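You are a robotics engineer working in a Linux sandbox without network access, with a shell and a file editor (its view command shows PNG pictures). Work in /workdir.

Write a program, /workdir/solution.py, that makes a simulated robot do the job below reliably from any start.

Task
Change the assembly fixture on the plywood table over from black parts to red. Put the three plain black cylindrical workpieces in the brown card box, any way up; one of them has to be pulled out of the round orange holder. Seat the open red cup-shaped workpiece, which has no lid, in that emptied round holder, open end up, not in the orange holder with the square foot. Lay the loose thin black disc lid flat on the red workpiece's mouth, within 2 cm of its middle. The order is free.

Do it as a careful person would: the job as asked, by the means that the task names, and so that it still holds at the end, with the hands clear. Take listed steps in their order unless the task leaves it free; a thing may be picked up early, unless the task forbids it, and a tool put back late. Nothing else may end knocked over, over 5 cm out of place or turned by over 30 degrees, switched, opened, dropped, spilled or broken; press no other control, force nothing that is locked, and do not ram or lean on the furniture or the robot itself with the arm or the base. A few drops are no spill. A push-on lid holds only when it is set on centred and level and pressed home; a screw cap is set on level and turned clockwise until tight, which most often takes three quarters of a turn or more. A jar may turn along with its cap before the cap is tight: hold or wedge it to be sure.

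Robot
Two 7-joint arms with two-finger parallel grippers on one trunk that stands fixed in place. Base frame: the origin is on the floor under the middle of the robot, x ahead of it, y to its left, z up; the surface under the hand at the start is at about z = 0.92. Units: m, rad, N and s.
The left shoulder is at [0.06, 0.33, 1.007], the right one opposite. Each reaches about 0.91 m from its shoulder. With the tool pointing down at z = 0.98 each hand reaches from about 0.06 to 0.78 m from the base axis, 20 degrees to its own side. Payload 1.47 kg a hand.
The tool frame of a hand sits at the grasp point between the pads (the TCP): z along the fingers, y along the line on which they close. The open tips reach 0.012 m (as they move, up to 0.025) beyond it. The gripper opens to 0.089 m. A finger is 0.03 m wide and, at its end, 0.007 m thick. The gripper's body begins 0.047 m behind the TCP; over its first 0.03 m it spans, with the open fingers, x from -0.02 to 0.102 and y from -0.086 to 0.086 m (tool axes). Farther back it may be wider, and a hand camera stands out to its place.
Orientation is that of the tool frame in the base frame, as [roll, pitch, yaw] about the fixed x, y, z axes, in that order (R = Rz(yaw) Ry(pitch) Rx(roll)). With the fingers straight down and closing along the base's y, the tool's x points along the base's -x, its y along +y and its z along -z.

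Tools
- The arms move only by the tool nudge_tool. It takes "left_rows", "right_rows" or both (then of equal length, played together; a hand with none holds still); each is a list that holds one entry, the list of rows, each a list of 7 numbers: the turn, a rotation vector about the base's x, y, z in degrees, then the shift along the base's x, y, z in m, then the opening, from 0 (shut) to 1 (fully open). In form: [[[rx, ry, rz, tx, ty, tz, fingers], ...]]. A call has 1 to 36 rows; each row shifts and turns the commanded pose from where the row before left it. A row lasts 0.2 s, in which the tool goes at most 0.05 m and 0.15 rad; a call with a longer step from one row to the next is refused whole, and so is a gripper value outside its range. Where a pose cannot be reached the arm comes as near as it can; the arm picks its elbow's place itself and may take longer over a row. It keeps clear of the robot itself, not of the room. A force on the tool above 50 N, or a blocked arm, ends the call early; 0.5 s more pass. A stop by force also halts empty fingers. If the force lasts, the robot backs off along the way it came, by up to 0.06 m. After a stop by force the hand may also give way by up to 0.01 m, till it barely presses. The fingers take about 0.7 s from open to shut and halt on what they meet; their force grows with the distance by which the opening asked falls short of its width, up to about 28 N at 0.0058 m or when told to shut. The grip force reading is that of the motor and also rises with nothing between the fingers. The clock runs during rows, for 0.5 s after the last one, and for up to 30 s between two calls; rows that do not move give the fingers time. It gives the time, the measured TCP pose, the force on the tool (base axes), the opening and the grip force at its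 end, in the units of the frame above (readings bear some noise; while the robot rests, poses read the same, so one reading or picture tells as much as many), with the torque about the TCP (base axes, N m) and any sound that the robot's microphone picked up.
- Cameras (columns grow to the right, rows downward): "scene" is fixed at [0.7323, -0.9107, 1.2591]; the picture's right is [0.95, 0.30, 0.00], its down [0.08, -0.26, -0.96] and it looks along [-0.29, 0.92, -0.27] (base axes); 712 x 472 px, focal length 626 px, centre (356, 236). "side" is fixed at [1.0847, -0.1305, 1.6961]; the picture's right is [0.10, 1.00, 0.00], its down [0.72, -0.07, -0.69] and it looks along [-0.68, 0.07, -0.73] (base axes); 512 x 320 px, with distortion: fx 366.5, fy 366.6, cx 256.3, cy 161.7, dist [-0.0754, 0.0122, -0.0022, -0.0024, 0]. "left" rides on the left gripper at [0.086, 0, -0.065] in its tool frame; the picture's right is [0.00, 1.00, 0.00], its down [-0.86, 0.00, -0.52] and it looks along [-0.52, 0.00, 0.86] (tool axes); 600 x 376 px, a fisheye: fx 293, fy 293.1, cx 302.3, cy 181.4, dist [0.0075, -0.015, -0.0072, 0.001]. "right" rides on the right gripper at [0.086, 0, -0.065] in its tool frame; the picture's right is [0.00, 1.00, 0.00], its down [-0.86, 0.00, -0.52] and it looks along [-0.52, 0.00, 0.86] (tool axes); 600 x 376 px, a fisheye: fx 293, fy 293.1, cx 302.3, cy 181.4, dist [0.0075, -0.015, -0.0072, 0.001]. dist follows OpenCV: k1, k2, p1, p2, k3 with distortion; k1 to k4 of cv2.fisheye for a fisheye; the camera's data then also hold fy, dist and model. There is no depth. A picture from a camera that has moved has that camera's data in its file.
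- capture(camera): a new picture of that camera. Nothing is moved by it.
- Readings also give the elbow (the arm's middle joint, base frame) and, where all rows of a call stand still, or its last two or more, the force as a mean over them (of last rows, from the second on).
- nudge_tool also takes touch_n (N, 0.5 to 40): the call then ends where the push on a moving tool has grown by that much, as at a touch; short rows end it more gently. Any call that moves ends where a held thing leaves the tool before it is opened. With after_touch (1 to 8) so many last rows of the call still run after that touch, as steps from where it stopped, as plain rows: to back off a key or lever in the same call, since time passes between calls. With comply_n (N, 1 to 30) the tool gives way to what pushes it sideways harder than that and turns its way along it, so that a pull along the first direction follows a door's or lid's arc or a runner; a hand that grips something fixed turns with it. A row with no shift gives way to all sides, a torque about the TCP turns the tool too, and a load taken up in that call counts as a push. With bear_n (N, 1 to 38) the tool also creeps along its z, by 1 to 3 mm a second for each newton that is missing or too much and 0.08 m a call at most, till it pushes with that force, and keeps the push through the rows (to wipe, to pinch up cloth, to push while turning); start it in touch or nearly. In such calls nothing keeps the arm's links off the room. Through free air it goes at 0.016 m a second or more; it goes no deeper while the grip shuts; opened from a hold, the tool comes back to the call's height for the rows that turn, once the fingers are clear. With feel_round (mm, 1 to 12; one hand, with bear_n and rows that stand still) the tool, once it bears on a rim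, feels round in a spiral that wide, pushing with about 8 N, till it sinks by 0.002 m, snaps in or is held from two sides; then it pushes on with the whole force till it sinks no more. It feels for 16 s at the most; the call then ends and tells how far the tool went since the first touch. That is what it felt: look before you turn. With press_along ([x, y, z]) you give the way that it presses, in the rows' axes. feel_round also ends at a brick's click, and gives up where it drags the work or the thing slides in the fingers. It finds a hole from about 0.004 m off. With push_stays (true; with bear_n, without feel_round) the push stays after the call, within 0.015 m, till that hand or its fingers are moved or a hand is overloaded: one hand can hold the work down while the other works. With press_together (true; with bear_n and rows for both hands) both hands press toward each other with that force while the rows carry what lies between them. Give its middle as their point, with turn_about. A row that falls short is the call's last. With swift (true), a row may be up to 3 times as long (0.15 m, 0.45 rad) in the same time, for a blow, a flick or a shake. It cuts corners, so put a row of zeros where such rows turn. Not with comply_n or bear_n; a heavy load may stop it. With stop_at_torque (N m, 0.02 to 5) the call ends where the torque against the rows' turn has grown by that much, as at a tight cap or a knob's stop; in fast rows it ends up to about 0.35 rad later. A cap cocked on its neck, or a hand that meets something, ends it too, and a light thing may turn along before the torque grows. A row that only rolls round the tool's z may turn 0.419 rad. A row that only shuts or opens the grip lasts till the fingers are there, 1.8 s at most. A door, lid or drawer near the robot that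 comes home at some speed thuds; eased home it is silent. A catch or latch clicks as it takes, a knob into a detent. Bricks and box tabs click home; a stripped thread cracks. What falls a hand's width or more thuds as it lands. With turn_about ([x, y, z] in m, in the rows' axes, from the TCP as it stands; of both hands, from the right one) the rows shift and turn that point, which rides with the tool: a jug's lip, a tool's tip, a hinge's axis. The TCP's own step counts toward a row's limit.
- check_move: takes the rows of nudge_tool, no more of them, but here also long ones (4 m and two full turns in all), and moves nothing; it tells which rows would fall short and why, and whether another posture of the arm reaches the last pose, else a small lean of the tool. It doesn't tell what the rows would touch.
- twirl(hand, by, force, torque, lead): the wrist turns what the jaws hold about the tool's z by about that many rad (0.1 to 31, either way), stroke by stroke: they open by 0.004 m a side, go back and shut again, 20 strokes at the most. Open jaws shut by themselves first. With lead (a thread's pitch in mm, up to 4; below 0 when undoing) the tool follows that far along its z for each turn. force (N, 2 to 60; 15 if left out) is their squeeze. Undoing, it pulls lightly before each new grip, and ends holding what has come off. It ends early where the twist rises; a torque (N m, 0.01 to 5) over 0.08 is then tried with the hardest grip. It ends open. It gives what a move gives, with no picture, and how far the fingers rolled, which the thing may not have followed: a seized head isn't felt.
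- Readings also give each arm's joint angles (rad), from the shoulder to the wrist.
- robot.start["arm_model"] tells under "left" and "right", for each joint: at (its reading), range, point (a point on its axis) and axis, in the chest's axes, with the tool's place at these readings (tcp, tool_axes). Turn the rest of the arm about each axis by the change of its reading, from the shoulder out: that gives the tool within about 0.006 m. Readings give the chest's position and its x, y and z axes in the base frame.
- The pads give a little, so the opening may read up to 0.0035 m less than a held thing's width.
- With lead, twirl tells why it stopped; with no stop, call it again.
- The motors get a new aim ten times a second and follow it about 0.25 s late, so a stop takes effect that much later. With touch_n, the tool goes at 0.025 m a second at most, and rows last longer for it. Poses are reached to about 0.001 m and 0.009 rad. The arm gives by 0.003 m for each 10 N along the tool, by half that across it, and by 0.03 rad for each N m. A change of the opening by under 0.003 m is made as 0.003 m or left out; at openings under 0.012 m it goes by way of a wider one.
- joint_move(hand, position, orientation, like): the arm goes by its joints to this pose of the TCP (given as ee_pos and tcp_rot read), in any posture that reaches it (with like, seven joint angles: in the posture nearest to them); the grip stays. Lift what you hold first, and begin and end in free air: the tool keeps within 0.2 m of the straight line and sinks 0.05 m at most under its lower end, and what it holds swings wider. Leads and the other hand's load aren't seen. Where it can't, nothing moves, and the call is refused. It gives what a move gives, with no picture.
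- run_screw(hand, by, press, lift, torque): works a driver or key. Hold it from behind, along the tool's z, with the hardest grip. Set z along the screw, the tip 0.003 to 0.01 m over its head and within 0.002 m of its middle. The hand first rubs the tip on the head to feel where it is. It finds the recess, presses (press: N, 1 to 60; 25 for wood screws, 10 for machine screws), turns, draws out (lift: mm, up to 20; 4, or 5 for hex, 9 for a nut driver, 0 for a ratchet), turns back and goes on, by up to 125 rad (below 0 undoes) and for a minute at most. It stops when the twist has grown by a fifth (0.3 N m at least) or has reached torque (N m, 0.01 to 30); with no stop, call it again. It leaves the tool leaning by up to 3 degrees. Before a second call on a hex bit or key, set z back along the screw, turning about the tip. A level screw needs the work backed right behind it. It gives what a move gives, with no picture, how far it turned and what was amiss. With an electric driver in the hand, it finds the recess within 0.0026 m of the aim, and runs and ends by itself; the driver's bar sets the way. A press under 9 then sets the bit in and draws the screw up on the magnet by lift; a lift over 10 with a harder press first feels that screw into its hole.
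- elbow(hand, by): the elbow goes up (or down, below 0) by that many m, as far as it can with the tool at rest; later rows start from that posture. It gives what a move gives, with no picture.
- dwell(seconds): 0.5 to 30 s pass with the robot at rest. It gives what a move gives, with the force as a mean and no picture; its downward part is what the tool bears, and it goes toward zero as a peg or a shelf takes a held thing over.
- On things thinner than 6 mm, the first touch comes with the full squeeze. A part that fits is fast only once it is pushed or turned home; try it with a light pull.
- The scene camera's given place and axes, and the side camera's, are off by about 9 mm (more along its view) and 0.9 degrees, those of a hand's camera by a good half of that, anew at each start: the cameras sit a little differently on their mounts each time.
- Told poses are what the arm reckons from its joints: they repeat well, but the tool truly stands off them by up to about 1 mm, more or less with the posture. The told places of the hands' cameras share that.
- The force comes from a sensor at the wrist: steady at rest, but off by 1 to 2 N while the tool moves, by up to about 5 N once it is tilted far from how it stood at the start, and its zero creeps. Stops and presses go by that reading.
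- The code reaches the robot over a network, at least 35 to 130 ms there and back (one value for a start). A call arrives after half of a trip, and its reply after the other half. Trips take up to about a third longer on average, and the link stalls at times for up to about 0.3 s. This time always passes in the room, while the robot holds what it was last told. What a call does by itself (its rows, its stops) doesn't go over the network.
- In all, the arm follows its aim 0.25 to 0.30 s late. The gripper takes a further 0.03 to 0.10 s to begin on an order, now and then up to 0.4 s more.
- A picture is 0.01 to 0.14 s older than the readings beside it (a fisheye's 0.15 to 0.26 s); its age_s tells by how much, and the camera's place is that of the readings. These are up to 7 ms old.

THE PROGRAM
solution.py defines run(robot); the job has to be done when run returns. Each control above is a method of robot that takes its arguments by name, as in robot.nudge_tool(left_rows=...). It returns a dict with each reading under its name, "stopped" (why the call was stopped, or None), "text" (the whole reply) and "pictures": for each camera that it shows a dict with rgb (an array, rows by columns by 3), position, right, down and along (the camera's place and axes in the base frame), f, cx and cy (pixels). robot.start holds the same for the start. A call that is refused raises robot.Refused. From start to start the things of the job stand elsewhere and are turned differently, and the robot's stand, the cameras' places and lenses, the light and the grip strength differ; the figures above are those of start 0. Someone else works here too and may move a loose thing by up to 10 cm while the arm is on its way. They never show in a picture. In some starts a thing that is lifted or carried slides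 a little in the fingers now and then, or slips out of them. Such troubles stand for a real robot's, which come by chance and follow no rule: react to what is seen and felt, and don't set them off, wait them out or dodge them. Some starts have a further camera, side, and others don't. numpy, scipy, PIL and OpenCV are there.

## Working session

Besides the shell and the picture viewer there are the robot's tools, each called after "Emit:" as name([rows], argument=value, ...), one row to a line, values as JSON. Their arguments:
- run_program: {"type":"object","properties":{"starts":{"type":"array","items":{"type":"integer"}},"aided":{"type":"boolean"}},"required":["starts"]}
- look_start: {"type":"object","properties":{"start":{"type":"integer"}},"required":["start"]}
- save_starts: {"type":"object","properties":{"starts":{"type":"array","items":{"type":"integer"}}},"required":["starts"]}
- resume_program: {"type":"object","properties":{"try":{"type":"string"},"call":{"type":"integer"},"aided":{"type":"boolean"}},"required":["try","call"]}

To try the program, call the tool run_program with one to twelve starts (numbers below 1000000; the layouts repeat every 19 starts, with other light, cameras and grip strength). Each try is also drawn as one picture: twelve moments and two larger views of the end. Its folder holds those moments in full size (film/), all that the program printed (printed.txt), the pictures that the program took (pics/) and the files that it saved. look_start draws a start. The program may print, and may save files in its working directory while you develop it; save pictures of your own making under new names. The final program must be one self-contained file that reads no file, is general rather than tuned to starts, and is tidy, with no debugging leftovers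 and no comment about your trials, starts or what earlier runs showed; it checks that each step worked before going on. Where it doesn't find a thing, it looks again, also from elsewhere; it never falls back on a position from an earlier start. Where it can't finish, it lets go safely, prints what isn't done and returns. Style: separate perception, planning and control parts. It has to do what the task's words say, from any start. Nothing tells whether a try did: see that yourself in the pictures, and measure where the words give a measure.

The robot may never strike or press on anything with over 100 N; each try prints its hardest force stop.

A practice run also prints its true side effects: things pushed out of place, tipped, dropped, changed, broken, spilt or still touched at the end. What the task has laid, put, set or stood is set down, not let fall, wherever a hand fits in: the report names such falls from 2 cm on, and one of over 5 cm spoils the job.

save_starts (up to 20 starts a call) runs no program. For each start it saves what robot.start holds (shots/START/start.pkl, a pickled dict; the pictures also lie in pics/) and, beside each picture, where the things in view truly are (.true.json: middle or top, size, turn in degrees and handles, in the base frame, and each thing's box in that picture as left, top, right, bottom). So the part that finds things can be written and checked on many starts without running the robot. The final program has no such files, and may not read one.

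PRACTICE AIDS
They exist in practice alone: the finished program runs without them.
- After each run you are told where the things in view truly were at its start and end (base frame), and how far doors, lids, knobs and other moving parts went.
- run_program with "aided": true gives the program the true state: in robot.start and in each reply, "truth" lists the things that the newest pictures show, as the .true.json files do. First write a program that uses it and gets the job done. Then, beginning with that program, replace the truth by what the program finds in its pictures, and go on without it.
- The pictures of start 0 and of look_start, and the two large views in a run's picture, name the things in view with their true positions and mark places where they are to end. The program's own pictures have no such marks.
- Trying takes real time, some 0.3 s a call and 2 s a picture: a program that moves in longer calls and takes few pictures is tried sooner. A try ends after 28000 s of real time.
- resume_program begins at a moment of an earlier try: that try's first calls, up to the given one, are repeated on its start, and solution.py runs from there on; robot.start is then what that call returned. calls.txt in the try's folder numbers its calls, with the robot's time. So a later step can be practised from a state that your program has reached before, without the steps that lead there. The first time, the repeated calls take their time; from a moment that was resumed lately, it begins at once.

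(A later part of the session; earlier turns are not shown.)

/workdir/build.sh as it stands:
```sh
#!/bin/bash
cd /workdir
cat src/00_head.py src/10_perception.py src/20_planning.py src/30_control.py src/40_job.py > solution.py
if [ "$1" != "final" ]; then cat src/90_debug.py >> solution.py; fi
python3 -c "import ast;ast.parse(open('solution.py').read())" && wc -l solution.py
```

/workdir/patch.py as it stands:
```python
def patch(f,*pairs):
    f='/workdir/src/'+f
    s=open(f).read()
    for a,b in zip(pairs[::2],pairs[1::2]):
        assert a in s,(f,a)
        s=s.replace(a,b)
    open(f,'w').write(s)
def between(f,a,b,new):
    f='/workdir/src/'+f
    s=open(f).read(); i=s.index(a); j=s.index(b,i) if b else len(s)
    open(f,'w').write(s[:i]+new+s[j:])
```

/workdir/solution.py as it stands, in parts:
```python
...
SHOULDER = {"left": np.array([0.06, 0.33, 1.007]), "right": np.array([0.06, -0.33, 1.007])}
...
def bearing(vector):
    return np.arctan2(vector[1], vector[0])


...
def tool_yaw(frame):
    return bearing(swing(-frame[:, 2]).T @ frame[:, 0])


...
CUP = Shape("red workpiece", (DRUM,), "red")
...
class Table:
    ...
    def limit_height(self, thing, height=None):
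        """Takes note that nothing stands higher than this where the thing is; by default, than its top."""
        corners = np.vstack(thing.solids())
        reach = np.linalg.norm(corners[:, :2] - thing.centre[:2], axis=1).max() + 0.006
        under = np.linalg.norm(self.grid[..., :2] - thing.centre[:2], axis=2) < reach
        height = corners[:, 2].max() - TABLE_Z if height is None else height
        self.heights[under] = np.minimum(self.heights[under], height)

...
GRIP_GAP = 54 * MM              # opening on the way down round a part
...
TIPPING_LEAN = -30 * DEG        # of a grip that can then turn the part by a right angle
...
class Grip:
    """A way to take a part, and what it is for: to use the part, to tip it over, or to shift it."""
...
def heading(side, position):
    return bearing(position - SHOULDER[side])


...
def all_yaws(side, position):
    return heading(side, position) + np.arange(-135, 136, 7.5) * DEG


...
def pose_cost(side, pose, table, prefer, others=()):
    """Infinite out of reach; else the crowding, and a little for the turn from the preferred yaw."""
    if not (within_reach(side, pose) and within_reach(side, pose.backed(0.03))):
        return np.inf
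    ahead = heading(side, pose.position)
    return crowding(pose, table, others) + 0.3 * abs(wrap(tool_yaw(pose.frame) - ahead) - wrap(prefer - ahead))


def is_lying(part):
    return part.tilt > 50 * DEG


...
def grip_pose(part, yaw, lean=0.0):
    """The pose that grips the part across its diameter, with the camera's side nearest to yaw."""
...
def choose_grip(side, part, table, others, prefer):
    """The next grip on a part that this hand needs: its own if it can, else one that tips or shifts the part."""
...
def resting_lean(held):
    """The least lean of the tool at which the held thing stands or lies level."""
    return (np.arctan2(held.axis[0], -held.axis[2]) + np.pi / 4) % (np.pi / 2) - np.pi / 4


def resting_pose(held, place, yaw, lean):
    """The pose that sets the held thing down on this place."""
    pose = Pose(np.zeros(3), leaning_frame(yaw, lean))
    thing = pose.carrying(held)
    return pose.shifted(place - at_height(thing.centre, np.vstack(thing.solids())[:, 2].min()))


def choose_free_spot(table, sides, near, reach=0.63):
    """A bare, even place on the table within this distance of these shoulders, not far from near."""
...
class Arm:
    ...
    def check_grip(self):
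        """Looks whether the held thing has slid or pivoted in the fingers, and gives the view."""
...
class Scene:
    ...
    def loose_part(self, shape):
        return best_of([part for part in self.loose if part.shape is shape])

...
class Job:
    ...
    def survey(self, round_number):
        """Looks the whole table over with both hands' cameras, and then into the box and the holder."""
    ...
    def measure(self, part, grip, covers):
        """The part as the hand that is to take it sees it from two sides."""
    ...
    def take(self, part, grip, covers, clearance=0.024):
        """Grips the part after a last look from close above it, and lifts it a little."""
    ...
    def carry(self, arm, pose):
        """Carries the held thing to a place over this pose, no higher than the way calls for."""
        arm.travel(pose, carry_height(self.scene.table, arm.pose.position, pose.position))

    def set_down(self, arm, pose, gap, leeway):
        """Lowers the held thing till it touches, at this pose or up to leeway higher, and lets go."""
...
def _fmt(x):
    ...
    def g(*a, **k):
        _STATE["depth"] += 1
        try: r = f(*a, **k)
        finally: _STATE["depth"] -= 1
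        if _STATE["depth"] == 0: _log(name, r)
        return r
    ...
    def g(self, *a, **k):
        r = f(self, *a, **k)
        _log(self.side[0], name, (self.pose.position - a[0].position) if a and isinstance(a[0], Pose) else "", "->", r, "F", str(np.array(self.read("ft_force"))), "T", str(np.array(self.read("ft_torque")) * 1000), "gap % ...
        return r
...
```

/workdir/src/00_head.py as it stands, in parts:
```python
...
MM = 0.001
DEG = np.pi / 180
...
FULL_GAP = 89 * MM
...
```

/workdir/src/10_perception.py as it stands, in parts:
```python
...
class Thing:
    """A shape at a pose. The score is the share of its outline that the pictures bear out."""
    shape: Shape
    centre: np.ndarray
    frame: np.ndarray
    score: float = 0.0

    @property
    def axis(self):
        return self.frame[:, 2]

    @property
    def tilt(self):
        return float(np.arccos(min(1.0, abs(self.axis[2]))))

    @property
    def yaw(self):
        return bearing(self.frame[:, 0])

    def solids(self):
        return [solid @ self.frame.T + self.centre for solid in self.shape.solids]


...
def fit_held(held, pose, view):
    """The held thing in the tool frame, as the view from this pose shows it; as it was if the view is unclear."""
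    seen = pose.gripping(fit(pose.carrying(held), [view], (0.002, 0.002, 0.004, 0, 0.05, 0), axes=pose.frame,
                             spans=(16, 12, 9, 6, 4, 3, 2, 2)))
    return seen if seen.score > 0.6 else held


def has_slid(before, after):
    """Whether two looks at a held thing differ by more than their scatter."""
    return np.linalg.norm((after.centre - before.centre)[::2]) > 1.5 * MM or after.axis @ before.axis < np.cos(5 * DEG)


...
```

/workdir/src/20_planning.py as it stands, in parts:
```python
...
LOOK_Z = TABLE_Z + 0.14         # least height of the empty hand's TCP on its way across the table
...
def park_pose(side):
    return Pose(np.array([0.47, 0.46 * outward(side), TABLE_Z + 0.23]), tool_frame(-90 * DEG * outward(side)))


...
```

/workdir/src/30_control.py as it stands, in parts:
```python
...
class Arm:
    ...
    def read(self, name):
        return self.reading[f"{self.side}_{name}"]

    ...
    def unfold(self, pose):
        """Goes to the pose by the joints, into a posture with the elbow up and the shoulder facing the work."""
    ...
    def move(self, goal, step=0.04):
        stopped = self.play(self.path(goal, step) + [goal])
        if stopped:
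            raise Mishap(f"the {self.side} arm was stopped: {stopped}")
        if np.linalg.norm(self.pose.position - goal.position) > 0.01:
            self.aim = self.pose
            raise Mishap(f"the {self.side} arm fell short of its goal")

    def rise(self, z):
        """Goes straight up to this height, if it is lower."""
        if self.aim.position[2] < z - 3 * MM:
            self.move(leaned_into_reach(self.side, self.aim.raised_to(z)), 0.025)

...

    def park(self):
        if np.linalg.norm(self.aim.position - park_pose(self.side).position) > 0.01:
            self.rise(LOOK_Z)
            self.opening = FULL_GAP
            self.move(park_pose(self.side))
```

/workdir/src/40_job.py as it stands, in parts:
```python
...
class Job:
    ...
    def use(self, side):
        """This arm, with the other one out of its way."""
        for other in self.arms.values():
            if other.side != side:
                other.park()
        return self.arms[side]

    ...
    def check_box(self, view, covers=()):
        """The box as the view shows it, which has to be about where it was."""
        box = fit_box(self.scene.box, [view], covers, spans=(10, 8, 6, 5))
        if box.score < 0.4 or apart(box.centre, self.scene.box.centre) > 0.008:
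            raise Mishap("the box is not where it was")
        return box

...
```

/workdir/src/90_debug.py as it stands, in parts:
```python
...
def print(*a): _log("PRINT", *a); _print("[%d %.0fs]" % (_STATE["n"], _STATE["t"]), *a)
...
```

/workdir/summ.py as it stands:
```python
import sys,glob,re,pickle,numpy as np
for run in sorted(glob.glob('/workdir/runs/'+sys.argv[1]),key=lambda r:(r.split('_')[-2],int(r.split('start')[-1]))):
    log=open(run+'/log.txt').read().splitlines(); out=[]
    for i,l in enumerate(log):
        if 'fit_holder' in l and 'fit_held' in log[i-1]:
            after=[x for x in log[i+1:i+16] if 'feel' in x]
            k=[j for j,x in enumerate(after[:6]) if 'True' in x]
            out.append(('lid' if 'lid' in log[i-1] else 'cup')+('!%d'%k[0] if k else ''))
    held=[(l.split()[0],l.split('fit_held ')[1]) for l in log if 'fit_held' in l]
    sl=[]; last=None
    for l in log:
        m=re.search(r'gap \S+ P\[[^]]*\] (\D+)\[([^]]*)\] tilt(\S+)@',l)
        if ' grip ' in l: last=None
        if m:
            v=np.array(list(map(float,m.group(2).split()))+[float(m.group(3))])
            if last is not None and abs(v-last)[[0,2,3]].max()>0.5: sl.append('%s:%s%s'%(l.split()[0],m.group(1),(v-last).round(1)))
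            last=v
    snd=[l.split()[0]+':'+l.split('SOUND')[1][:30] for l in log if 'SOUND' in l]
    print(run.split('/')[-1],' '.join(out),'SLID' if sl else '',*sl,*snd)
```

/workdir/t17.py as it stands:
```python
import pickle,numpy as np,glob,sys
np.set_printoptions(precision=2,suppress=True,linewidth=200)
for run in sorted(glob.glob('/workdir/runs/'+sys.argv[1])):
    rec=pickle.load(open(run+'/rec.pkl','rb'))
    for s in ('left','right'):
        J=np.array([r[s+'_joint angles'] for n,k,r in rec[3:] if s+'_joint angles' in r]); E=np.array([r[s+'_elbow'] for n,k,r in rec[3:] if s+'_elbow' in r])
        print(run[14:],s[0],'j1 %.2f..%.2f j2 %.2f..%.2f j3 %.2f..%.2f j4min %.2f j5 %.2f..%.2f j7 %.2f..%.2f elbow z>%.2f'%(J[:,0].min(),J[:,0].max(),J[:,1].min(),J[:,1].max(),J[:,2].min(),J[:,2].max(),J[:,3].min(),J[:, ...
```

```bash
cd /workdir && for r in runs/010*; do echo $r; grep -h -E "fit_held| grip " $r/log.txt | sed -E 's/.*(fit_held|gap [0-9.]+ P\[[^]]*\])//' | grep -E "lid|red" | tr '\n' '|' | sed -E 's/ yaw[-0-9.]+//g; s/@[-0-9]+//g; s/ +/ /g'; echo; done
```

```text
runs/010_start10
 red w[-0.4 -1.7 22.4] tilt179.2 s0.98| red w[-0.4 0. 23.5] tilt179.9 s0.89| red w[-0.4 -1.6 22.6] tilt178.6 s1.00| red w[ 0.7 -1.3 23.1] tilt179.3 s0.96| red w[-0. 0. 24.5] tilt179.8 s0.97| red w[ 0.8 -1.4 23.2] tilt178.8 s0.98| red w[ 0.3 0.9 23. ] tilt178.6 s0.99| red w[ 0.6 0. 23.1] tilt179.9 s0.98| red w[ 0.9 0.7 23. ] tilt177.9 s1.00| red w[ 0.5 0.7 23.7] tilt178.2 s1.00| lid[ 0.8 0.2 18.8] tilt176.1 s0.63| lid[-0.2 0. 20.7] tilt179.6 s0.96| lid[-0.2 0.1 20.5] tilt179.2 s1.00| lid[-0.6 0.6 19.5] tilt179.6 s1.00|
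runs/010_start11
 red w[-0.8 -1.2 24.3] tilt179.5 s0.92| red w[-0.3 0. 23.9] tilt179.5 s0.95| red w[-1.1 -0.8 24.3] tilt179.0 s0.93| red w[-0.5 0.7 22.5] tilt178.9 s0.99| red w[-0.2 0. 23.2] tilt180.0 s0.93| red w[-0.2 0.8 22.5] tilt178.2 s0.99| red w[-0.7 0.7 22.7] tilt178.6 s1.00| lid[ 0.4 0.1 19. ] tilt179.4 s0.78| lid[ 0.3 0. 20.6] tilt179.9 s0.96| lid[ 0.7 0. 19.7] tilt179.9 s1.00| lid[-0.4 0.6 18.4] tilt179.5 s0.93|
runs/010_start12
 red w[-0.6 1.8 23.7] tilt179.5 s1.00| red w[-0.5 0. 23.7] tilt179.8 s0.99| red w[-0.4 1.8 23.9] tilt179.1 s0.99| red w[ 0.1 -0. 23.9] tilt177.7 s0.99| red w[ 0.1 0. 23.5] tilt179.7 s1.00| red w[ 0. 0. 23.9] tilt177.4 s1.00| red w[-0.3 -0.1 23.9] tilt177.5 s1.00| lid[ 1.3 0.7 18.6] tilt177.8 s0.66| lid[ 0.3 0. 21. ] tilt179.7 s0.93| lid[ 0.8 0.7 20. ] tilt179.6 s1.00| lid[ 0.4 0.1 19.8] tilt179.6 s0.88|
runs/010_start13
 red w[-0.6 -1.2 22.8] tilt179.3 s1.00| red w[-0.5 0. 23.4] tilt179.9 s0.97| red w[-0.4 -1.4 23.1] tilt178.7 s1.00| red w[ 0.3 0.2 24.2] tilt178.6 s0.99| red w[ 0.5 0. 23.4] tilt179.8 s0.76| red w[-0.6 0.3 25. ] tilt178.1 s0.99| red w[-0. 0.3 25. ] tilt178.3 s1.00| lid[ 0.4 -0.2 20. ] tilt177.3 s0.72| lid[-0.1 0. 21.2] tilt179.8 s0.82| lid[-0.6 -0.7 21.7] tilt179.1 s0.79| lid[-1.7 1. 22.1] tilt179.9 s0.83|
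runs/010_start14
 red w[-0.9 -1.2 23.3] tilt179.3 s1.00| red w[-0.6 0. 23.3] tilt179.9 s0.92| red w[-0.4 -0.9 23.5] tilt178.8 s1.00| red w[ 0.6 1. 24. ] tilt178.3 s0.97| red w[ 0.5 0. 24. ] tilt179.6 s0.98| red w[ 0.7 0.8 24. ] tilt177.6 s1.00| red w[ 0.4 0.7 24.2] tilt177.9 s1.00| lid[ 0.3 0.9 20. ] tilt177.4 s0.94| lid[-0.4 0. 20.7] tilt179.7 s0.98| lid[ 0.5 1.1 19.6] tilt177.4 s1.00| lid[ 1.1 0.6 19.5] tilt177.6 s0.99|
runs/010_start15
 red w[-0.7 0. 23.1] tilt179.0 s1.00| red w[-0.4 0. 23.8] tilt179.9 s0.98| red w[-0.1 -0.2 22.8] tilt178.4 s1.00| red w[-0.2 0.3 22.8] tilt178.8 s1.00| red w[-0.1 0. 23.6] tilt179.9 s0.98| red w[-0.7 0.1 22.8] tilt178.2 s1.00| red w[-0.3 0.1 23. ] tilt178.4 s1.00| lid[ 1. 0.7 19.2] tilt177.6 s0.70| lid[-0.2 0. 20.7] tilt179.9 s0.95| lid[ 0.7 0.9 20. ] tilt179.6 s1.00| lid[ 0.1 0.1 20.1] tilt179.5 s0.88|
runs/010_start16
 red w[ 0.3 -0.5 23.4] tilt179.4 s0.94| red w[ 0.4 0. 23.1] tilt179.9 s0.98| red w[ 0.2 -0.5 23.8] tilt178.8 s0.97| red w[ 0.2 0.7 23.2] tilt178.6 s1.00| red w[ 0.2 0. 23.4] tilt179.9 s0.99| red w[ 0. 0.7 23.4] tilt178.0 s1.00| red w[ 0.3 0.7 23. ] tilt178.1 s1.00| lid[ 0.9 0.4 19. ] tilt179.1 s0.74| lid[ 0.1 0. 20.7] tilt179.8 s0.94| lid[ 0.4 0.3 20. ] tilt179.5 s0.86| lid[-0.2 0.9 18.8] tilt179.4 s0.78|
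runs/010_start17
 red w[ 0.5 1. 23.7] tilt179.4 s0.90| red w[ 0.2 0. 23.9] tilt179.9 s0.98| red w[ 0.6 1.2 24.1] tilt178.9 s0.86| red w[-0.4 -0.1 22.3] tilt178.7 s0.96| red w[ 0.1 0. 22.7] tilt179.7 s0.88| red w[-0.8 -0.2 22.9] tilt177.8 s1.00| red w[-0.7 -0.2 22.7] tilt178.3 s1.00| lid[-0.2 0. 21.5] tilt179.7 s0.89| lid[-0.2 0. 21.5] tilt179.7 s0.89| lid[-0.2 0.2 22.1] tilt179.3 s0.99| lid[-0.2 -0.2 22.1] tilt179.4 s0.89|
runs/010_start18
 red w[-0.7 -0. 23.2] tilt178.7 s1.00| red w[-0.2 0. 23.4] tilt179.9 s0.95| red w[-0.6 0.2 23.2] tilt178.0 s1.00| red w[-0.6 -0.2 23. ] tilt178.4 s1.00| lid[ 0.3 0.6 18.5] tilt177.5 s0.66| lid[-0.2 0. 20.9] tilt179.9 s0.98| lid[-0.2 0.1 20.5] tilt180.0 s1.00| lid[ 0.2 -0.1 20.5] tilt179.8 s0.84|
runs/010_start9
 red w[-0.5 -1. 24.3] tilt179.6 s0.90| red w[ 0.3 0. 23.4] tilt179.9 s0.91| red w[-0.9 -0.9 24.5] tilt179.9 s0.92| red w[ 0.3 0.3 22.5] tilt178.8 s0.96| red w[-0.3 0. 23.2] tilt179.7 s0.95| red w[-0.1 0.4 22.7] tilt177.9 s1.00| red w[-0.1 0.5 22.5] tilt178.3 s1.00| lid[ 1.5 -0.1 18.9] tilt177.3 s0.64| lid[-0.3 0. 21. ] tilt179.9 s1.00| lid[ 1.2 -0.3 20.5] tilt179.9 s1.00| lid[ 1.7 0.5 19.7] tilt179.8 s0.86|
```

```bash
cd /workdir && python3 - <<'E'
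exec(open('patch.py').read())
patch('10_perception.py',
'''    return seen if seen.score > 0.6 else held''','''    return seen if seen.score > 0.8 else held''',
'''    return np.linalg.norm((after.centre - before.centre)[::2]) > 1.5 * MM or after.axis @ before.axis < np.cos(5 * DEG)''',
'''    aside, _, along = abs(after.centre - before.centre)
    return aside > 1.5 * MM or along > 2.5 * MM or after.axis @ before.axis < np.cos(5 * DEG)''')
patch('30_control.py',
'''    @property
    def load(self):''','''    @property
    def roll(self):
        """How far the upper arm is rolled. It creeps round as the arm works, and the shoulder toward its stop."""
        return abs(self.read("joint angles")[2])

    @property
    def load(self):''')
between('30_control.py','    def park(self):',None,'''    def park(self):
        """Goes out of the other arm's way, and takes up a fresh posture there."""
        home = park_pose(self.side)
        if np.linalg.norm(self.aim.position - home.position) > 0.01:
            self.rise(LOOK_Z)
            self.opening = FULL_GAP
            self.move(home)
        if self.roll > 0.3:
            self.unfold(home)
''')
patch('40_job.py',
'''        """This arm, with the other one out of its way."""
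        for other in self.arms.values():
            if other.side != side:
                other.park()
''','''        """This arm, in a good posture and with the other one out of its way."""
        for arm in self.arms.values():
            if arm.side != side or arm.roll > 0.9:
                arm.park()
''',
'''        if box.score < 0.4 or''','''        if box.score < (0.3 if covers else 0.4) or''')
E
grep -n "self.use(" src/40_job.py; ./build.sh
```

```text
47:            arm = self.use(side)
69:        arm = self.use(nearer_side(scene.box.centre))
85:        arm = self.use(nearer_side(scene.holder.centre))
113:        arm = self.use(grip.side)
125:        arm = self.use(grip.side)
1526 solution.py
```

Emit:
run_program(starts=[33,32,35,36,19,20,21,22])

```text
start 33: the program ran to its end; ended at 429 s after 272 calls; force stops 0; side effects: none; picture: runs/011_start33/film.png
truly, at the start (base frame, m): workpiece middle [0.423, 0.196, 0.933], turned 0.0 degrees; card box top [0.595, -0.312, 0.922], turned 21.0 degrees; workpiece middle [0.449, 0.16, 0.933], turned 50.0 degrees; workpiece middle [0.695, -0.168, 0.944], turned 0.0 degrees; workpiece middle [0.669, 0.193, 0.932], turned 101.0 degrees; round holder top [0.695, -0.168, 0.932], turned 0.0 degrees; workpiece lid middle [0.582, -0.146, 0.953], turned 140.0 degrees; steep ramp block middle [0.472, -0.069, 0.944], turned -52.0 degrees; shallow ramp block middle [0.581, -0.15, 0.942], turned 140.0 degrees; card box middle [0.595, -0.312, 0.95], turned 21.0 degrees; fixture board middle [0.619, -0.076, 0.923], turned 0.0 degrees; round holder middle [0.695, -0.168, 0.949], turned 4.0 degrees
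truly, at the end (base frame, m): workpiece middle [0.563, -0.325, 0.936], turned -4.0 degrees; card box top [0.595, -0.312, 0.922], turned 21.0 degrees; workpiece middle [0.591, -0.289, 0.936], turned 37.0 degrees; workpiece middle [0.609, -0.328, 0.936], turned 30.0 degrees; workpiece middle [0.695, -0.169, 0.944], turned 94.0 degrees; round holder top [0.695, -0.169, 0.932], turned -1.0 degrees; workpiece lid middle [0.695, -0.169, 0.959], turned -87.0 degrees; card box middle [0.595, -0.312, 0.95], turned 21.0 degrees; shallow ramp block middle [0.581, -0.15, 0.942], turned 140.0 degrees; teach pendant stop button middle [0.805, 0.271, 0.981], slid to 0.0 (shut 0.0, open 0.008); round holder middle [0.695, -0.169, 0.949], turned 3.0 degrees; teach pendant lower button middle [0.799, 0.219, 0.967], slid to -0.0 (shut 0.0, open 0.003); steep ramp block middle [0.472, -0.069, 0.944], turned -52.0 degrees
truly, parts that move: teach pendant stop button slides from 0 (shut) to 8 (open) mm: 0 at the start, 0 to 0 on the way, 0 at the end; teach pendant power button slides from 0 (shut) to 3 (open) mm: -0 at the start, -0 to -0 on the way, -0 at the end; teach pendant raise button slides from 0 (shut) to 3 (open) mm: -0 at the start, -0 to -0 on the way, -0 at the end; teach pendant lower button slides from 0 (shut) to 3 (open) mm: -0 at the start, -0 to -0 on the way, -0 at the end
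[87 143s] Setback: the black workpiece is not where it was.
[272 429s] Done.

start 32: the program ran to its end; ended at 311 s after 193 calls; force stops 0; side effects: none; picture: runs/011_start32/film.png
truly, at the start (base frame, m): workpiece middle [0.373, 0.196, 0.933], turned 0.0 degrees; card box top [0.545, -0.312, 0.922], turned 21.0 degrees; workpiece middle [0.399, 0.16, 0.933], turned 50.0 degrees; workpiece middle [0.645, -0.168, 0.944], turned 0.0 degrees; workpiece middle [0.65, 0.196, 0.932], turned 34.0 degrees; round holder top [0.645, -0.168, 0.932], turned 0.0 degrees; workpiece lid middle [0.532, -0.146, 0.953], turned 140.0 degrees; steep ramp block middle [0.422, -0.069, 0.944], turned -52.0 degrees; shallow ramp block middle [0.531, -0.15, 0.942], turned 140.0 degrees; card box middle [0.545, -0.312, 0.95], turned 21.0 degrees; fixture board middle [0.569, -0.076, 0.923], turned 0.0 degrees; round holder middle [0.645, -0.168, 0.949], turned 4.0 degrees
truly, at the end (base frame, m): workpiece middle [0.542, -0.291, 0.936], turned -8.0 degrees; card box top [0.545, -0.312, 0.922], turned 21.0 degrees; workpiece middle [0.514, -0.324, 0.936], turned 54.0 degrees; workpiece middle [0.558, -0.33, 0.936], turned 23.0 degrees; workpiece middle [0.644, -0.165, 0.944], turned 36.0 degrees; round holder top [0.644, -0.166, 0.932], turned 0.0 degrees; workpiece lid middle [0.644, -0.165, 0.959], turned -91.0 degrees; card box middle [0.545, -0.312, 0.95], turned 21.0 degrees; teach pendant raise button middle [0.765, 0.363, 0.967], slid to -0.0 (shut 0.0, open 0.003); teach pendant power button middle [0.761, 0.323, 0.967], slid to -0.0 (shut 0.0, open 0.003); shallow ramp block middle [0.53, -0.15, 0.942], turned 140.0 degrees; teach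 pendant stop button middle [0.755, 0.271, 0.981], slid to 0.0 (shut 0.0, open 0.008); round holder middle [0.644, -0.166, 0.949], turned 4.0 degrees; teach pendant lower button middle [0.749, 0.219, 0.967], slid to -0.0 (shut 0.0, open 0.003)
truly, parts that move: teach pendant raise button slides from 0 (shut) to 3 (open) mm: -0 at the start, -0 to -0 on the way, -0 at the end; teach pendant power button slides from 0 (shut) to 3 (open) mm: -0 at the start, -0 to -0 on the way, -0 at the end; teach pendant stop button slides from 0 (shut) to 8 (open) mm: 0 at the start, 0 to 0 on the way, 0 at the end; teach pendant lower button slides from 0 (shut) to 3 (open) mm: -0 at the start, -0 to -0 on the way, -0 at the end
[193 311s] Done.

start 35: the program ran to its end; ended at 399 s after 253 calls; force stops 0; side effects: none; picture: runs/011_start35/film.png
truly, at the start (base frame, m): workpiece middle [0.373, 0.196, 0.933], turned 0.0 degrees; card box top [0.545, -0.312, 0.922], turned 21.0 degrees; workpiece middle [0.399, 0.16, 0.933], turned 50.0 degrees; workpiece middle [0.645, -0.168, 0.944], turned 0.0 degrees; workpiece middle [0.668, 0.166, 0.932], turned 54.0 degrees; round holder top [0.645, -0.168, 0.932], turned 0.0 degrees; workpiece lid middle [0.532, -0.146, 0.953], turned 140.0 degrees; steep ramp block middle [0.422, -0.069, 0.944], turned -52.0 degrees; shallow ramp block middle [0.531, -0.15, 0.942], turned 140.0 degrees; card box middle [0.545, -0.312, 0.95], turned 21.0 degrees; fixture board middle [0.569, -0.076, 0.923], turned 0.0 degrees; round holder middle [0.645, -0.168, 0.949], turned 4.0 degrees
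truly, at the end (base frame, m): workpiece middle [0.515, -0.324, 0.936], turned 7.0 degrees; card box top [0.545, -0.312, 0.922], turned 21.0 degrees; workpiece middle [0.542, -0.289, 0.936], turned 46.0 degrees; workpiece middle [0.559, -0.328, 0.936], turned 24.0 degrees; workpiece middle [0.646, -0.167, 0.944], turned 53.0 degrees; round holder top [0.646, -0.166, 0.932], turned -1.0 degrees; workpiece lid middle [0.646, -0.166, 0.959], turned -86.0 degrees; card box middle [0.545, -0.312, 0.95], turned 21.0 degrees; teach pendant raise button middle [0.765, 0.363, 0.967], slid to -0.0 (shut 0.0, open 0.003); teach pendant power button middle [0.761, 0.323, 0.967], slid to -0.0 (shut 0.0, open 0.003); shallow ramp block middle [0.531, -0.15, 0.942], turned 140.0 degrees; teach pendant stop button middle [0.755, 0.271, 0.981], slid to 0.0 (shut 0.0, open 0.008); round holder middle [0.646, -0.166, 0.949], turned 3.0 degrees; teach pendant lower button middle [0.749, 0.219, 0.967], slid to -0.0 (shut 0.0, open 0.003)
truly, parts that move: teach pendant raise button slides from 0 (shut) to 3 (open) mm: -0 at the start, -0 to -0 on the way, -0 at the end; teach pendant power button slides from 0 (shut) to 3 (open) mm: -0 at the start, -0 to -0 on the way, -0 at the end; teach pendant stop button slides from 0 (shut) to 8 (open) mm: 0 at the start, 0 to 0 on the way, 0 at the end; teach pendant lower button slides from 0 (shut) to 3 (open) mm: -0 at the start, -0 to -0 on the way, -0 at the end
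[120 196s] Setback: the red workpiece slipped out of the fingers.
[253 399s] Done.

start 36: the program ran to its end; ended at 403 s after 243 calls; force stops 0; side effects: none; picture: runs/011_start36/film.png
truly, at the start (base frame, m): workpiece middle [0.423, 0.196, 0.933], turned 0.0 degrees; card box top [0.595, -0.312, 0.922], turned 21.0 degrees; workpiece middle [0.449, 0.16, 0.933], turned 50.0 degrees; workpiece middle [0.695, -0.168, 0.944], turned 0.0 degrees; workpiece middle [0.596, 0.361, 0.932], turned 35.0 degrees; round holder top [0.695, -0.168, 0.932], turned 0.0 degrees; workpiece lid middle [0.582, -0.146, 0.953], turned 140.0 degrees; steep ramp block middle [0.472, -0.069, 0.944], turned -52.0 degrees; fixture board middle [0.619, -0.076, 0.923], turned 0.0 degrees; shallow ramp block middle [0.581, -0.15, 0.942], turned 140.0 degrees; card box middle [0.595, -0.312, 0.95], turned 21.0 degrees
truly, at the end (base frame, m): workpiece middle [0.593, -0.29, 0.936], turned 4.0 degrees; card box top [0.595, -0.312, 0.922], turned 21.0 degrees; workpiece middle [0.565, -0.324, 0.936], turned 43.0 degrees; workpiece middle [0.61, -0.33, 0.936], turned 24.0 degrees; workpiece middle [0.695, -0.166, 0.944], turned 36.0 degrees; round holder top [0.694, -0.166, 0.932], turned 0.0 degrees; workpiece lid middle [0.695, -0.166, 0.959], turned -92.0 degrees; card box middle [0.595, -0.312, 0.95], turned 21.0 degrees; shallow ramp block middle [0.581, -0.15, 0.942], turned 140.0 degrees; teach pendant raise button middle [0.815, 0.363, 0.967], slid to -0.0 (shut 0.0, open 0.003); teach pendant power button middle [0.811, 0.323, 0.967], slid to -0.0 (shut 0.0, open 0.003); teach pendant stop button middle [0.805, 0.271, 0.981], slid to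 0.0 (shut 0.0, open 0.008); round holder middle [0.694, -0.166, 0.949], turned 4.0 degrees; teach pendant lower button middle [0.799, 0.219, 0.967], slid to -0.0 (shut 0.0, open 0.003); steep ramp block middle [0.472, -0.069, 0.944], turned -52.0 degrees
truly, parts that move: teach pendant raise button slides from 0 (shut) to 3 (open) mm: -0 at the start, -0 to -0 on the way, -0 at the end; teach pendant power button slides from 0 (shut) to 3 (open) mm: -0 at the start, -0 to -0 on the way, -0 at the end; teach pendant stop button slides from 0 (shut) to 8 (open) mm: 0 at the start, 0 to 0 on the way, 0 at the end; teach pendant lower button slides from 0 (shut) to 3 (open) mm: -0 at the start, -0 to -0 on the way, -0 at the end
[64 113s] Setback: the black workpiece is not where it was.
[243 403s] Done.

start 19: the program ran to its end; ended at 309 s after 191 calls; force stops 0; side effects: none; picture: runs/011_start19/film.png
truly, at the start (base frame, m): workpiece middle [0.423, 0.146, 0.933], turned 0.0 degrees; card box top [0.595, -0.362, 0.922], turned 21.0 degrees; workpiece middle [0.449, 0.11, 0.933], turned 50.0 degrees; workpiece middle [0.695, -0.218, 0.944], turned 0.0 degrees; workpiece middle [0.696, 0.182, 0.932], turned -99.0 degrees; round holder top [0.695, -0.218, 0.932], turned 0.0 degrees; workpiece lid middle [0.582, -0.196, 0.953], turned 140.0 degrees; steep ramp block middle [0.472, -0.119, 0.944], turned -52.0 degrees; shallow ramp block middle [0.581, -0.2, 0.942], turned 140.0 degrees; card box middle [0.595, -0.362, 0.95], turned 21.0 degrees; fixture board middle [0.619, -0.126, 0.923], turned 0.0 degrees
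truly, at the end (base frame, m): workpiece middle [0.592, -0.34, 0.936], turned -2.0 degrees; card box top [0.595, -0.362, 0.922], turned 21.0 degrees; workpiece middle [0.564, -0.374, 0.936], turned 53.0 degrees; workpiece middle [0.61, -0.379, 0.936], turned 24.0 degrees; workpiece middle [0.695, -0.214, 0.944], turned -103.0 degrees; round holder top [0.695, -0.215, 0.932], turned -1.0 degrees; workpiece lid middle [0.695, -0.214, 0.959], turned -94.0 degrees; card box middle [0.595, -0.362, 0.95], turned 21.0 degrees; shallow ramp block middle [0.581, -0.2, 0.942], turned 140.0 degrees; round holder middle [0.695, -0.215, 0.949], turned 3.0 degrees; steep ramp block middle [0.472, -0.119, 0.944], turned -52.0 degrees; teach pendant raise button middle [0.815, 0.313, 0.967], slid to -0.0 (shut 0.0, open 0.003); teach pendant power button middle [0.811, 0.273, 0.967], slid to -0.0 (shut 0.0, open 0.003); fixture board middle [0.619, -0.126, 0.923], turned 0.0 degrees; teach pendant stop button middle [0.805, 0.221, 0.981], slid to 0.0 (shut 0.0, open 0.008)
truly, parts that move: teach pendant raise button slides from 0 (shut) to 3 (open) mm: -0 at the start, -0 to -0 on the way, -0 at the end; teach pendant power button slides from 0 (shut) to 3 (open) mm: -0 at the start, -0 to -0 on the way, -0 at the end; teach pendant stop button slides from 0 (shut) to 8 (open) mm: 0 at the start, 0 to 0 on the way, 0 at the end; teach pendant lower button slides from 0 (shut) to 3 (open) mm: -0 at the start, -0 to -0 on the way, -0 at the end
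[191 309s] Done.

start 20: the program ran to its end; ended at 305 s after 194 calls; force stops 0; side effects: none; picture: runs/011_start20/film.png
truly, at the start (base frame, m): workpiece middle [0.373, 0.196, 0.933], turned 0.0 degrees; card box top [0.545, -0.312, 0.922], turned 21.0 degrees; workpiece middle [0.399, 0.16, 0.933], turned 50.0 degrees; workpiece middle [0.645, -0.168, 0.944], turned 0.0 degrees; workpiece middle [0.487, 0.321, 0.932], turned 166.0 degrees; round holder top [0.645, -0.168, 0.932], turned 0.0 degrees; workpiece lid middle [0.532, -0.146, 0.953], turned 140.0 degrees; steep ramp block middle [0.422, -0.069, 0.944], turned -52.0 degrees; shallow ramp block middle [0.531, -0.15, 0.942], turned 140.0 degrees; card box middle [0.545, -0.312, 0.95], turned 21.0 degrees; fixture board middle [0.569, -0.076, 0.923], turned 0.0 degrees; round holder middle [0.645, -0.168, 0.949], turned 4.0 degrees
truly, at the end (base frame, m): workpiece middle [0.513, -0.325, 0.936], turned 0.0 degrees; card box top [0.545, -0.312, 0.922], turned 21.0 degrees; workpiece middle [0.542, -0.288, 0.936], turned 31.0 degrees; workpiece middle [0.559, -0.329, 0.936], turned 24.0 degrees; workpiece middle [0.645, -0.165, 0.944], turned 160.0 degrees; round holder top [0.645, -0.165, 0.932], turned 0.0 degrees; workpiece lid middle [0.645, -0.165, 0.959], turned -90.0 degrees; card box middle [0.545, -0.312, 0.95], turned 21.0 degrees; shallow ramp block middle [0.531, -0.15, 0.942], turned 140.0 degrees; teach pendant stop button middle [0.755, 0.271, 0.981], slid to 0.0 (shut 0.0, open 0.008); round holder middle [0.645, -0.165, 0.949], turned 4.0 degrees; teach pendant lower button middle [0.749, 0.219, 0.967], slid to -0.0 (shut 0.0, open 0.003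)
truly, parts that move: teach pendant stop button slides from 0 (shut) to 8 (open) mm: 0 at the start, 0 to 0 on the way, 0 at the end; teach pendant lower button slides from 0 (shut) to 3 (open) mm: -0 at the start, -0 to -0 on the way, -0 at the end; teach pendant power button slides from 0 (shut) to 3 (open) mm: -0 at the start, -0 to -0 on the way, -0 at the end; teach pendant raise button slides from 0 (shut) to 3 (open) mm: -0 at the start, -0 to -0 on the way, -0 at the end
[194 305s] Done.

start 21: the program ran to its end; ended at 311 s after 196 calls; force stops 0; side effects: none; picture: runs/011_start21/film.png
truly, at the start (base frame, m): workpiece middle [0.423, 0.196, 0.933], turned 0.0 degrees; card box top [0.595, -0.312, 0.922], turned 21.0 degrees; workpiece middle [0.449, 0.16, 0.933], turned 50.0 degrees; workpiece middle [0.695, -0.168, 0.944], turned 0.0 degrees; workpiece middle [0.635, 0.241, 0.932], turned -36.0 degrees; round holder top [0.695, -0.168, 0.932], turned 0.0 degrees; workpiece lid middle [0.582, -0.146, 0.953], turned 140.0 degrees; steep ramp block middle [0.472, -0.069, 0.944], turned -52.0 degrees; shallow ramp block middle [0.581, -0.15, 0.942], turned 140.0 degrees; fixture board middle [0.619, -0.076, 0.923], turned 0.0 degrees; card box middle [0.595, -0.312, 0.95], turned 21.0 degrees
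truly, at the end (base frame, m): workpiece middle [0.591, -0.287, 0.936], turned -5.0 degrees; card box top [0.595, -0.312, 0.922], turned 21.0 degrees; workpiece middle [0.564, -0.324, 0.936], turned 49.0 degrees; workpiece middle [0.608, -0.329, 0.936], turned 24.0 degrees; workpiece middle [0.694, -0.165, 0.944], turned -37.0 degrees; round holder top [0.694, -0.166, 0.932], turned 3.0 degrees; workpiece lid middle [0.694, -0.165, 0.959], turned -91.0 degrees; card box middle [0.595, -0.312, 0.95], turned 21.0 degrees; shallow ramp block middle [0.58, -0.15, 0.942], turned 140.0 degrees; teach pendant raise button middle [0.815, 0.363, 0.967], slid to -0.0 (shut 0.0, open 0.003); teach pendant power button middle [0.811, 0.323, 0.967], slid to -0.0 (shut 0.0, open 0.003); teach pendant stop button middle [0.805, 0.271, 0.981], slid to 0.0 (shut 0.0, open 0.008); round holder middle [0.694, -0.166, 0.949], turned 7.0 degrees; teach pendant lower button middle [0.799, 0.219, 0.967], slid to -0.0 (shut 0.0, open 0.003); steep ramp block middle [0.472, -0.069, 0.944], turned -52.0 degrees
truly, parts that move: teach pendant raise button slides from 0 (shut) to 3 (open) mm: -0 at the start, -0 to -0 on the way, -0 at the end; teach pendant power button slides from 0 (shut) to 3 (open) mm: -0 at the start, -0 to -0 on the way, -0 at the end; teach pendant stop button slides from 0 (shut) to 8 (open) mm: 0 at the start, 0 to 0 on the way, 0 at the end; teach pendant lower button slides from 0 (shut) to 3 (open) mm: -0 at the start, -0 to -0 on the way, -0 at the end
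[196 310s] Done.

start 22: the program ran to its end; ended at 300 s after 195 calls; force stops 0; side effects: none; picture: runs/011_start22/film.png
truly, at the start (base frame, m): workpiece middle [0.423, 0.196, 0.933], turned 0.0 degrees; card box top [0.595, -0.312, 0.922], turned 21.0 degrees; workpiece middle [0.449, 0.16, 0.933], turned 50.0 degrees; workpiece middle [0.695, -0.168, 0.944], turned 0.0 degrees; workpiece middle [0.721, 0.273, 0.932], turned 146.0 degrees; round holder top [0.695, -0.168, 0.932], turned 0.0 degrees; workpiece lid middle [0.582, -0.146, 0.953], turned 140.0 degrees; steep ramp block middle [0.472, -0.069, 0.944], turned -52.0 degrees; shallow ramp block middle [0.581, -0.15, 0.942], turned 140.0 degrees; card box middle [0.595, -0.312, 0.95], turned 21.0 degrees; fixture board middle [0.619, -0.076, 0.923], turned 0.0 degrees
truly, at the end (base frame, m): workpiece middle [0.564, -0.324, 0.936], turned -4.0 degrees; card box top [0.595, -0.312, 0.922], turned 21.0 degrees; workpiece middle [0.592, -0.288, 0.936], turned 49.0 degrees; workpiece middle [0.608, -0.328, 0.936], turned 24.0 degrees; workpiece middle [0.694, -0.167, 0.944], turned 149.0 degrees; round holder top [0.694, -0.168, 0.932], turned 2.0 degrees; workpiece lid middle [0.694, -0.167, 0.959], turned -99.0 degrees; card box middle [0.595, -0.312, 0.95], turned 21.0 degrees; shallow ramp block middle [0.581, -0.15, 0.942], turned 140.0 degrees; teach pendant raise button middle [0.815, 0.363, 0.967], slid to -0.0 (shut 0.0, open 0.003); teach pendant power button middle [0.811, 0.323, 0.967], slid to -0.0 (shut 0.0, open 0.003); teach pendant stop button middle [0.805, 0.271, 0.981], slid to 0.0 (shut 0.0, open 0.008); round holder middle [0.694, -0.168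, 0.949], turned 6.0 degrees; teach pendant lower button middle [0.799, 0.219, 0.967], slid to -0.0 (shut 0.0, open 0.003); steep ramp block middle [0.472, -0.069, 0.944], turned -52.0 degrees
truly, parts that move: teach pendant stop button slides from 0 (shut) to 8 (open) mm: 0 at the start, 0 to 0 on the way, 0 at the end; teach pendant power button slides from 0 (shut) to 3 (open) mm: -0 at the start, -0 to -0 on the way, -0 at the end; teach pendant raise button slides from 0 (shut) to 3 (open) mm: -0 at the start, -0 to -0 on the way, -0 at the end; teach pendant lower button slides from 0 (shut) to 3 (open) mm: -0 at the start, -0 to -0 on the way, -0 at the end
[195 300s] Done.
```

View /workdir/runs/011_start35/film.png

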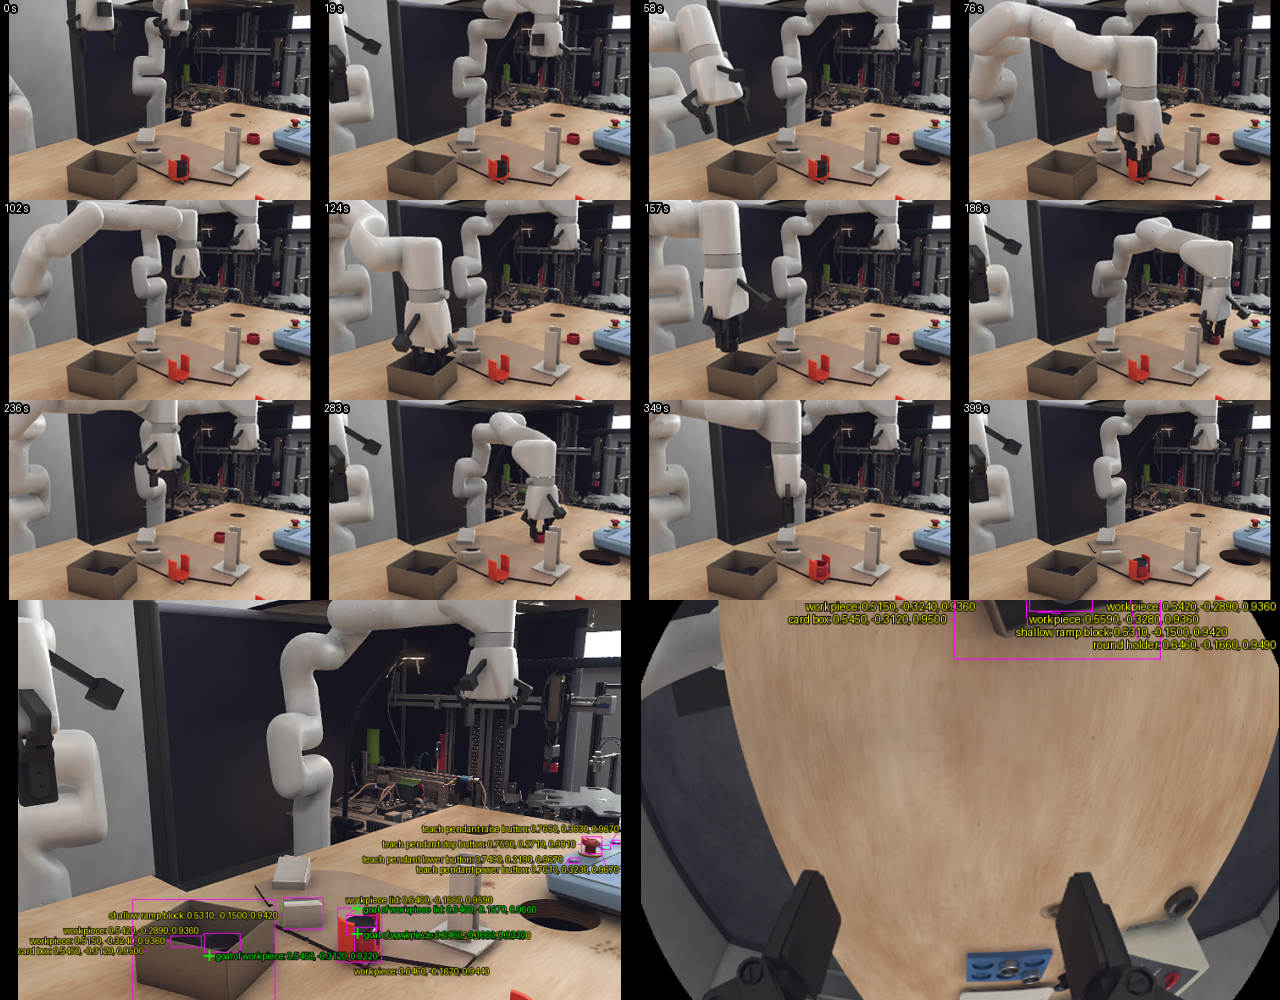

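```bash
cd /workdir; python3 t17.py '011*' | grep " r "; python3 summ.py '011*'; for r in runs/011*; do python3 - $r <<'E'
import sys,pickle
rec=pickle.load(open(sys.argv[1]+'/rec.pkl','rb'))
print(sys.argv[1],[(i,k['hand'][0]) for i,(n,k,r) in enumerate(rec) if n=='joint_move'])
E
done
```

```text
011_start19 r j1 -0.41..0.70 j2 -0.30..0.79 j3 -0.25..0.75 j4min 0.68 j5 -0.38..0.17 j7 -2.04..2.27 elbow z>1.18
011_start20 r j1 -0.35..0.72 j2 -0.49..0.68 j3 -0.37..0.76 j4min 0.89 j5 -0.42..0.19 j7 -1.95..2.26 elbow z>1.21
011_start21 r j1 -0.37..0.84 j2 -0.32..0.76 j3 -0.50..0.68 j4min 0.74 j5 -0.40..0.20 j7 -2.23..2.26 elbow z>1.18
011_start22 r j1 -0.40..0.76 j2 -0.32..0.77 j3 -0.51..0.71 j4min 0.74 j5 -0.45..0.21 j7 -2.23..2.26 elbow z>1.18
011_start32 r j1 -0.32..0.83 j2 -0.49..0.67 j3 -0.77..0.78 j4min 0.84 j5 -0.40..0.36 j7 -2.25..2.37 elbow z>1.21
011_start33 r j1 -0.40..0.76 j2 -0.30..0.78 j3 -0.56..0.73 j4min 0.73 j5 -0.46..0.25 j7 -2.24..2.34 elbow z>1.18
011_start35 r j1 -0.33..0.70 j2 -0.49..0.63 j3 -0.72..0.80 j4min 1.04 j5 -0.44..0.34 j7 -2.24..2.26 elbow z>1.22
011_start36 r j1 -0.29..1.01 j2 -0.31..0.76 j3 -0.50..0.53 j4min 0.73 j5 -0.34..0.21 j7 -2.23..2.26 elbow z>1.18
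011_start19 cup lid 
011_start20 cup lid 
011_start21 cup lid 
011_start22 cup lid 
011_start32 cup lid 
011_start33 cup!4 cup lid 
011_start35 cup lid 
011_start36 cup lid 
runs/011_start19 [(1, 'l'), (2, 'r'), (124, 'l')]
runs/011_start20 [(1, 'l'), (2, 'r'), (194, 'r')]
runs/011_start21 [(1, 'l'), (2, 'r'), (128, 'l'), (196, 'r')]
runs/011_start22 [(1, 'l'), (2, 'r'), (127, 'l'), (195, 'r')]
runs/011_start32 [(1, 'l'), (2, 'r'), (124, 'l'), (193, 'r')]
runs/011_start33 [(1, 'l'), (2, 'r'), (105, 'l'), (172, 'r'), (195, 'l'), (272, 'r')]
runs/011_start35 [(1, 'l'), (2, 'r'), (138, 'l'), (160, 'r'), (185, 'l'), (253, 'r')]
runs/011_start36 [(1, 'l'), (2, 'r'), (67, 'r'), (83, 'l'), (154, 'r'), (176, 'l'), (243, 'r')]
```

```bash
cd /workdir && cat > src/91_tip.py <<'E'


# ---- practice only: lay the cup over first
_do_round = Job.do_round
def _lay_over(self, times):
    self.survey(0)
    scene = self.scene
    part = scene.loose_part(CUP)
    scene.loose.remove(part)
    scene.table.limit_height(part, 0)
    for k in range(times):
        for _ in range(3):
            grips = []
            for hand in SHOULDER:
                yaws = [bearing(part.axis) + np.pi] if is_lying(part) else all_yaws(hand, part.centre)
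                grips += [Grip(pose_cost(hand, grip_pose(part, y, TIPPING_LEAN), scene.table, heading(hand, part.centre)), hand, y, TIPPING_LEAN, "tip") for y in yaws]
            grip = min(grips, key=lambda g: g.cost)
            if grip.cost > 4:
                grip = choose_grip("left", part, scene.table, [], 0.0); grip.purpose = "shift"
            part = self.measure(part, grip, [])
            arm = self.take(part, grip, [])
            arm.check_grip()
            if grip.purpose == "tip":
                lean = resting_lean(arm.held) + np.pi / 2
                spot = choose_free_spot(scene.table, {arm.side}, arm.pose.position, 0.53)
                poses = [resting_pose(arm.held, spot, yaw, lean) for yaw in all_yaws(arm.side, spot)]
                pose = min(poses, key=lambda rest: pose_cost(arm.side, rest, scene.table, heading(arm.side, spot) + _TWIST))
                self.carry(arm, pose)
                part = self.set_down(arm, pose, GRIP_GAP, 0.02)
                print("laid over:", _fmt(part))
                break
            spot = choose_free_spot(scene.table, {arm.side}, arm.pose.position, 0.53)
            pose = resting_pose(arm.held, spot, tool_yaw(arm.aim.frame), resting_lean(arm.held))
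            self.carry(arm, pose)
            part = self.set_down(arm, pose, GRIP_GAP, 0.02)
def _round(self, number):
    if number == 0:
        _lay_over(self, _TIMES)
    _do_round(self, number)
Job.do_round = _round
E
./build.sh && cat src/91_tip.py >> solution.py && echo "_TIMES = 1; _TWIST = 0.0" >> solution.py
```

```text
1526 solution.py
```

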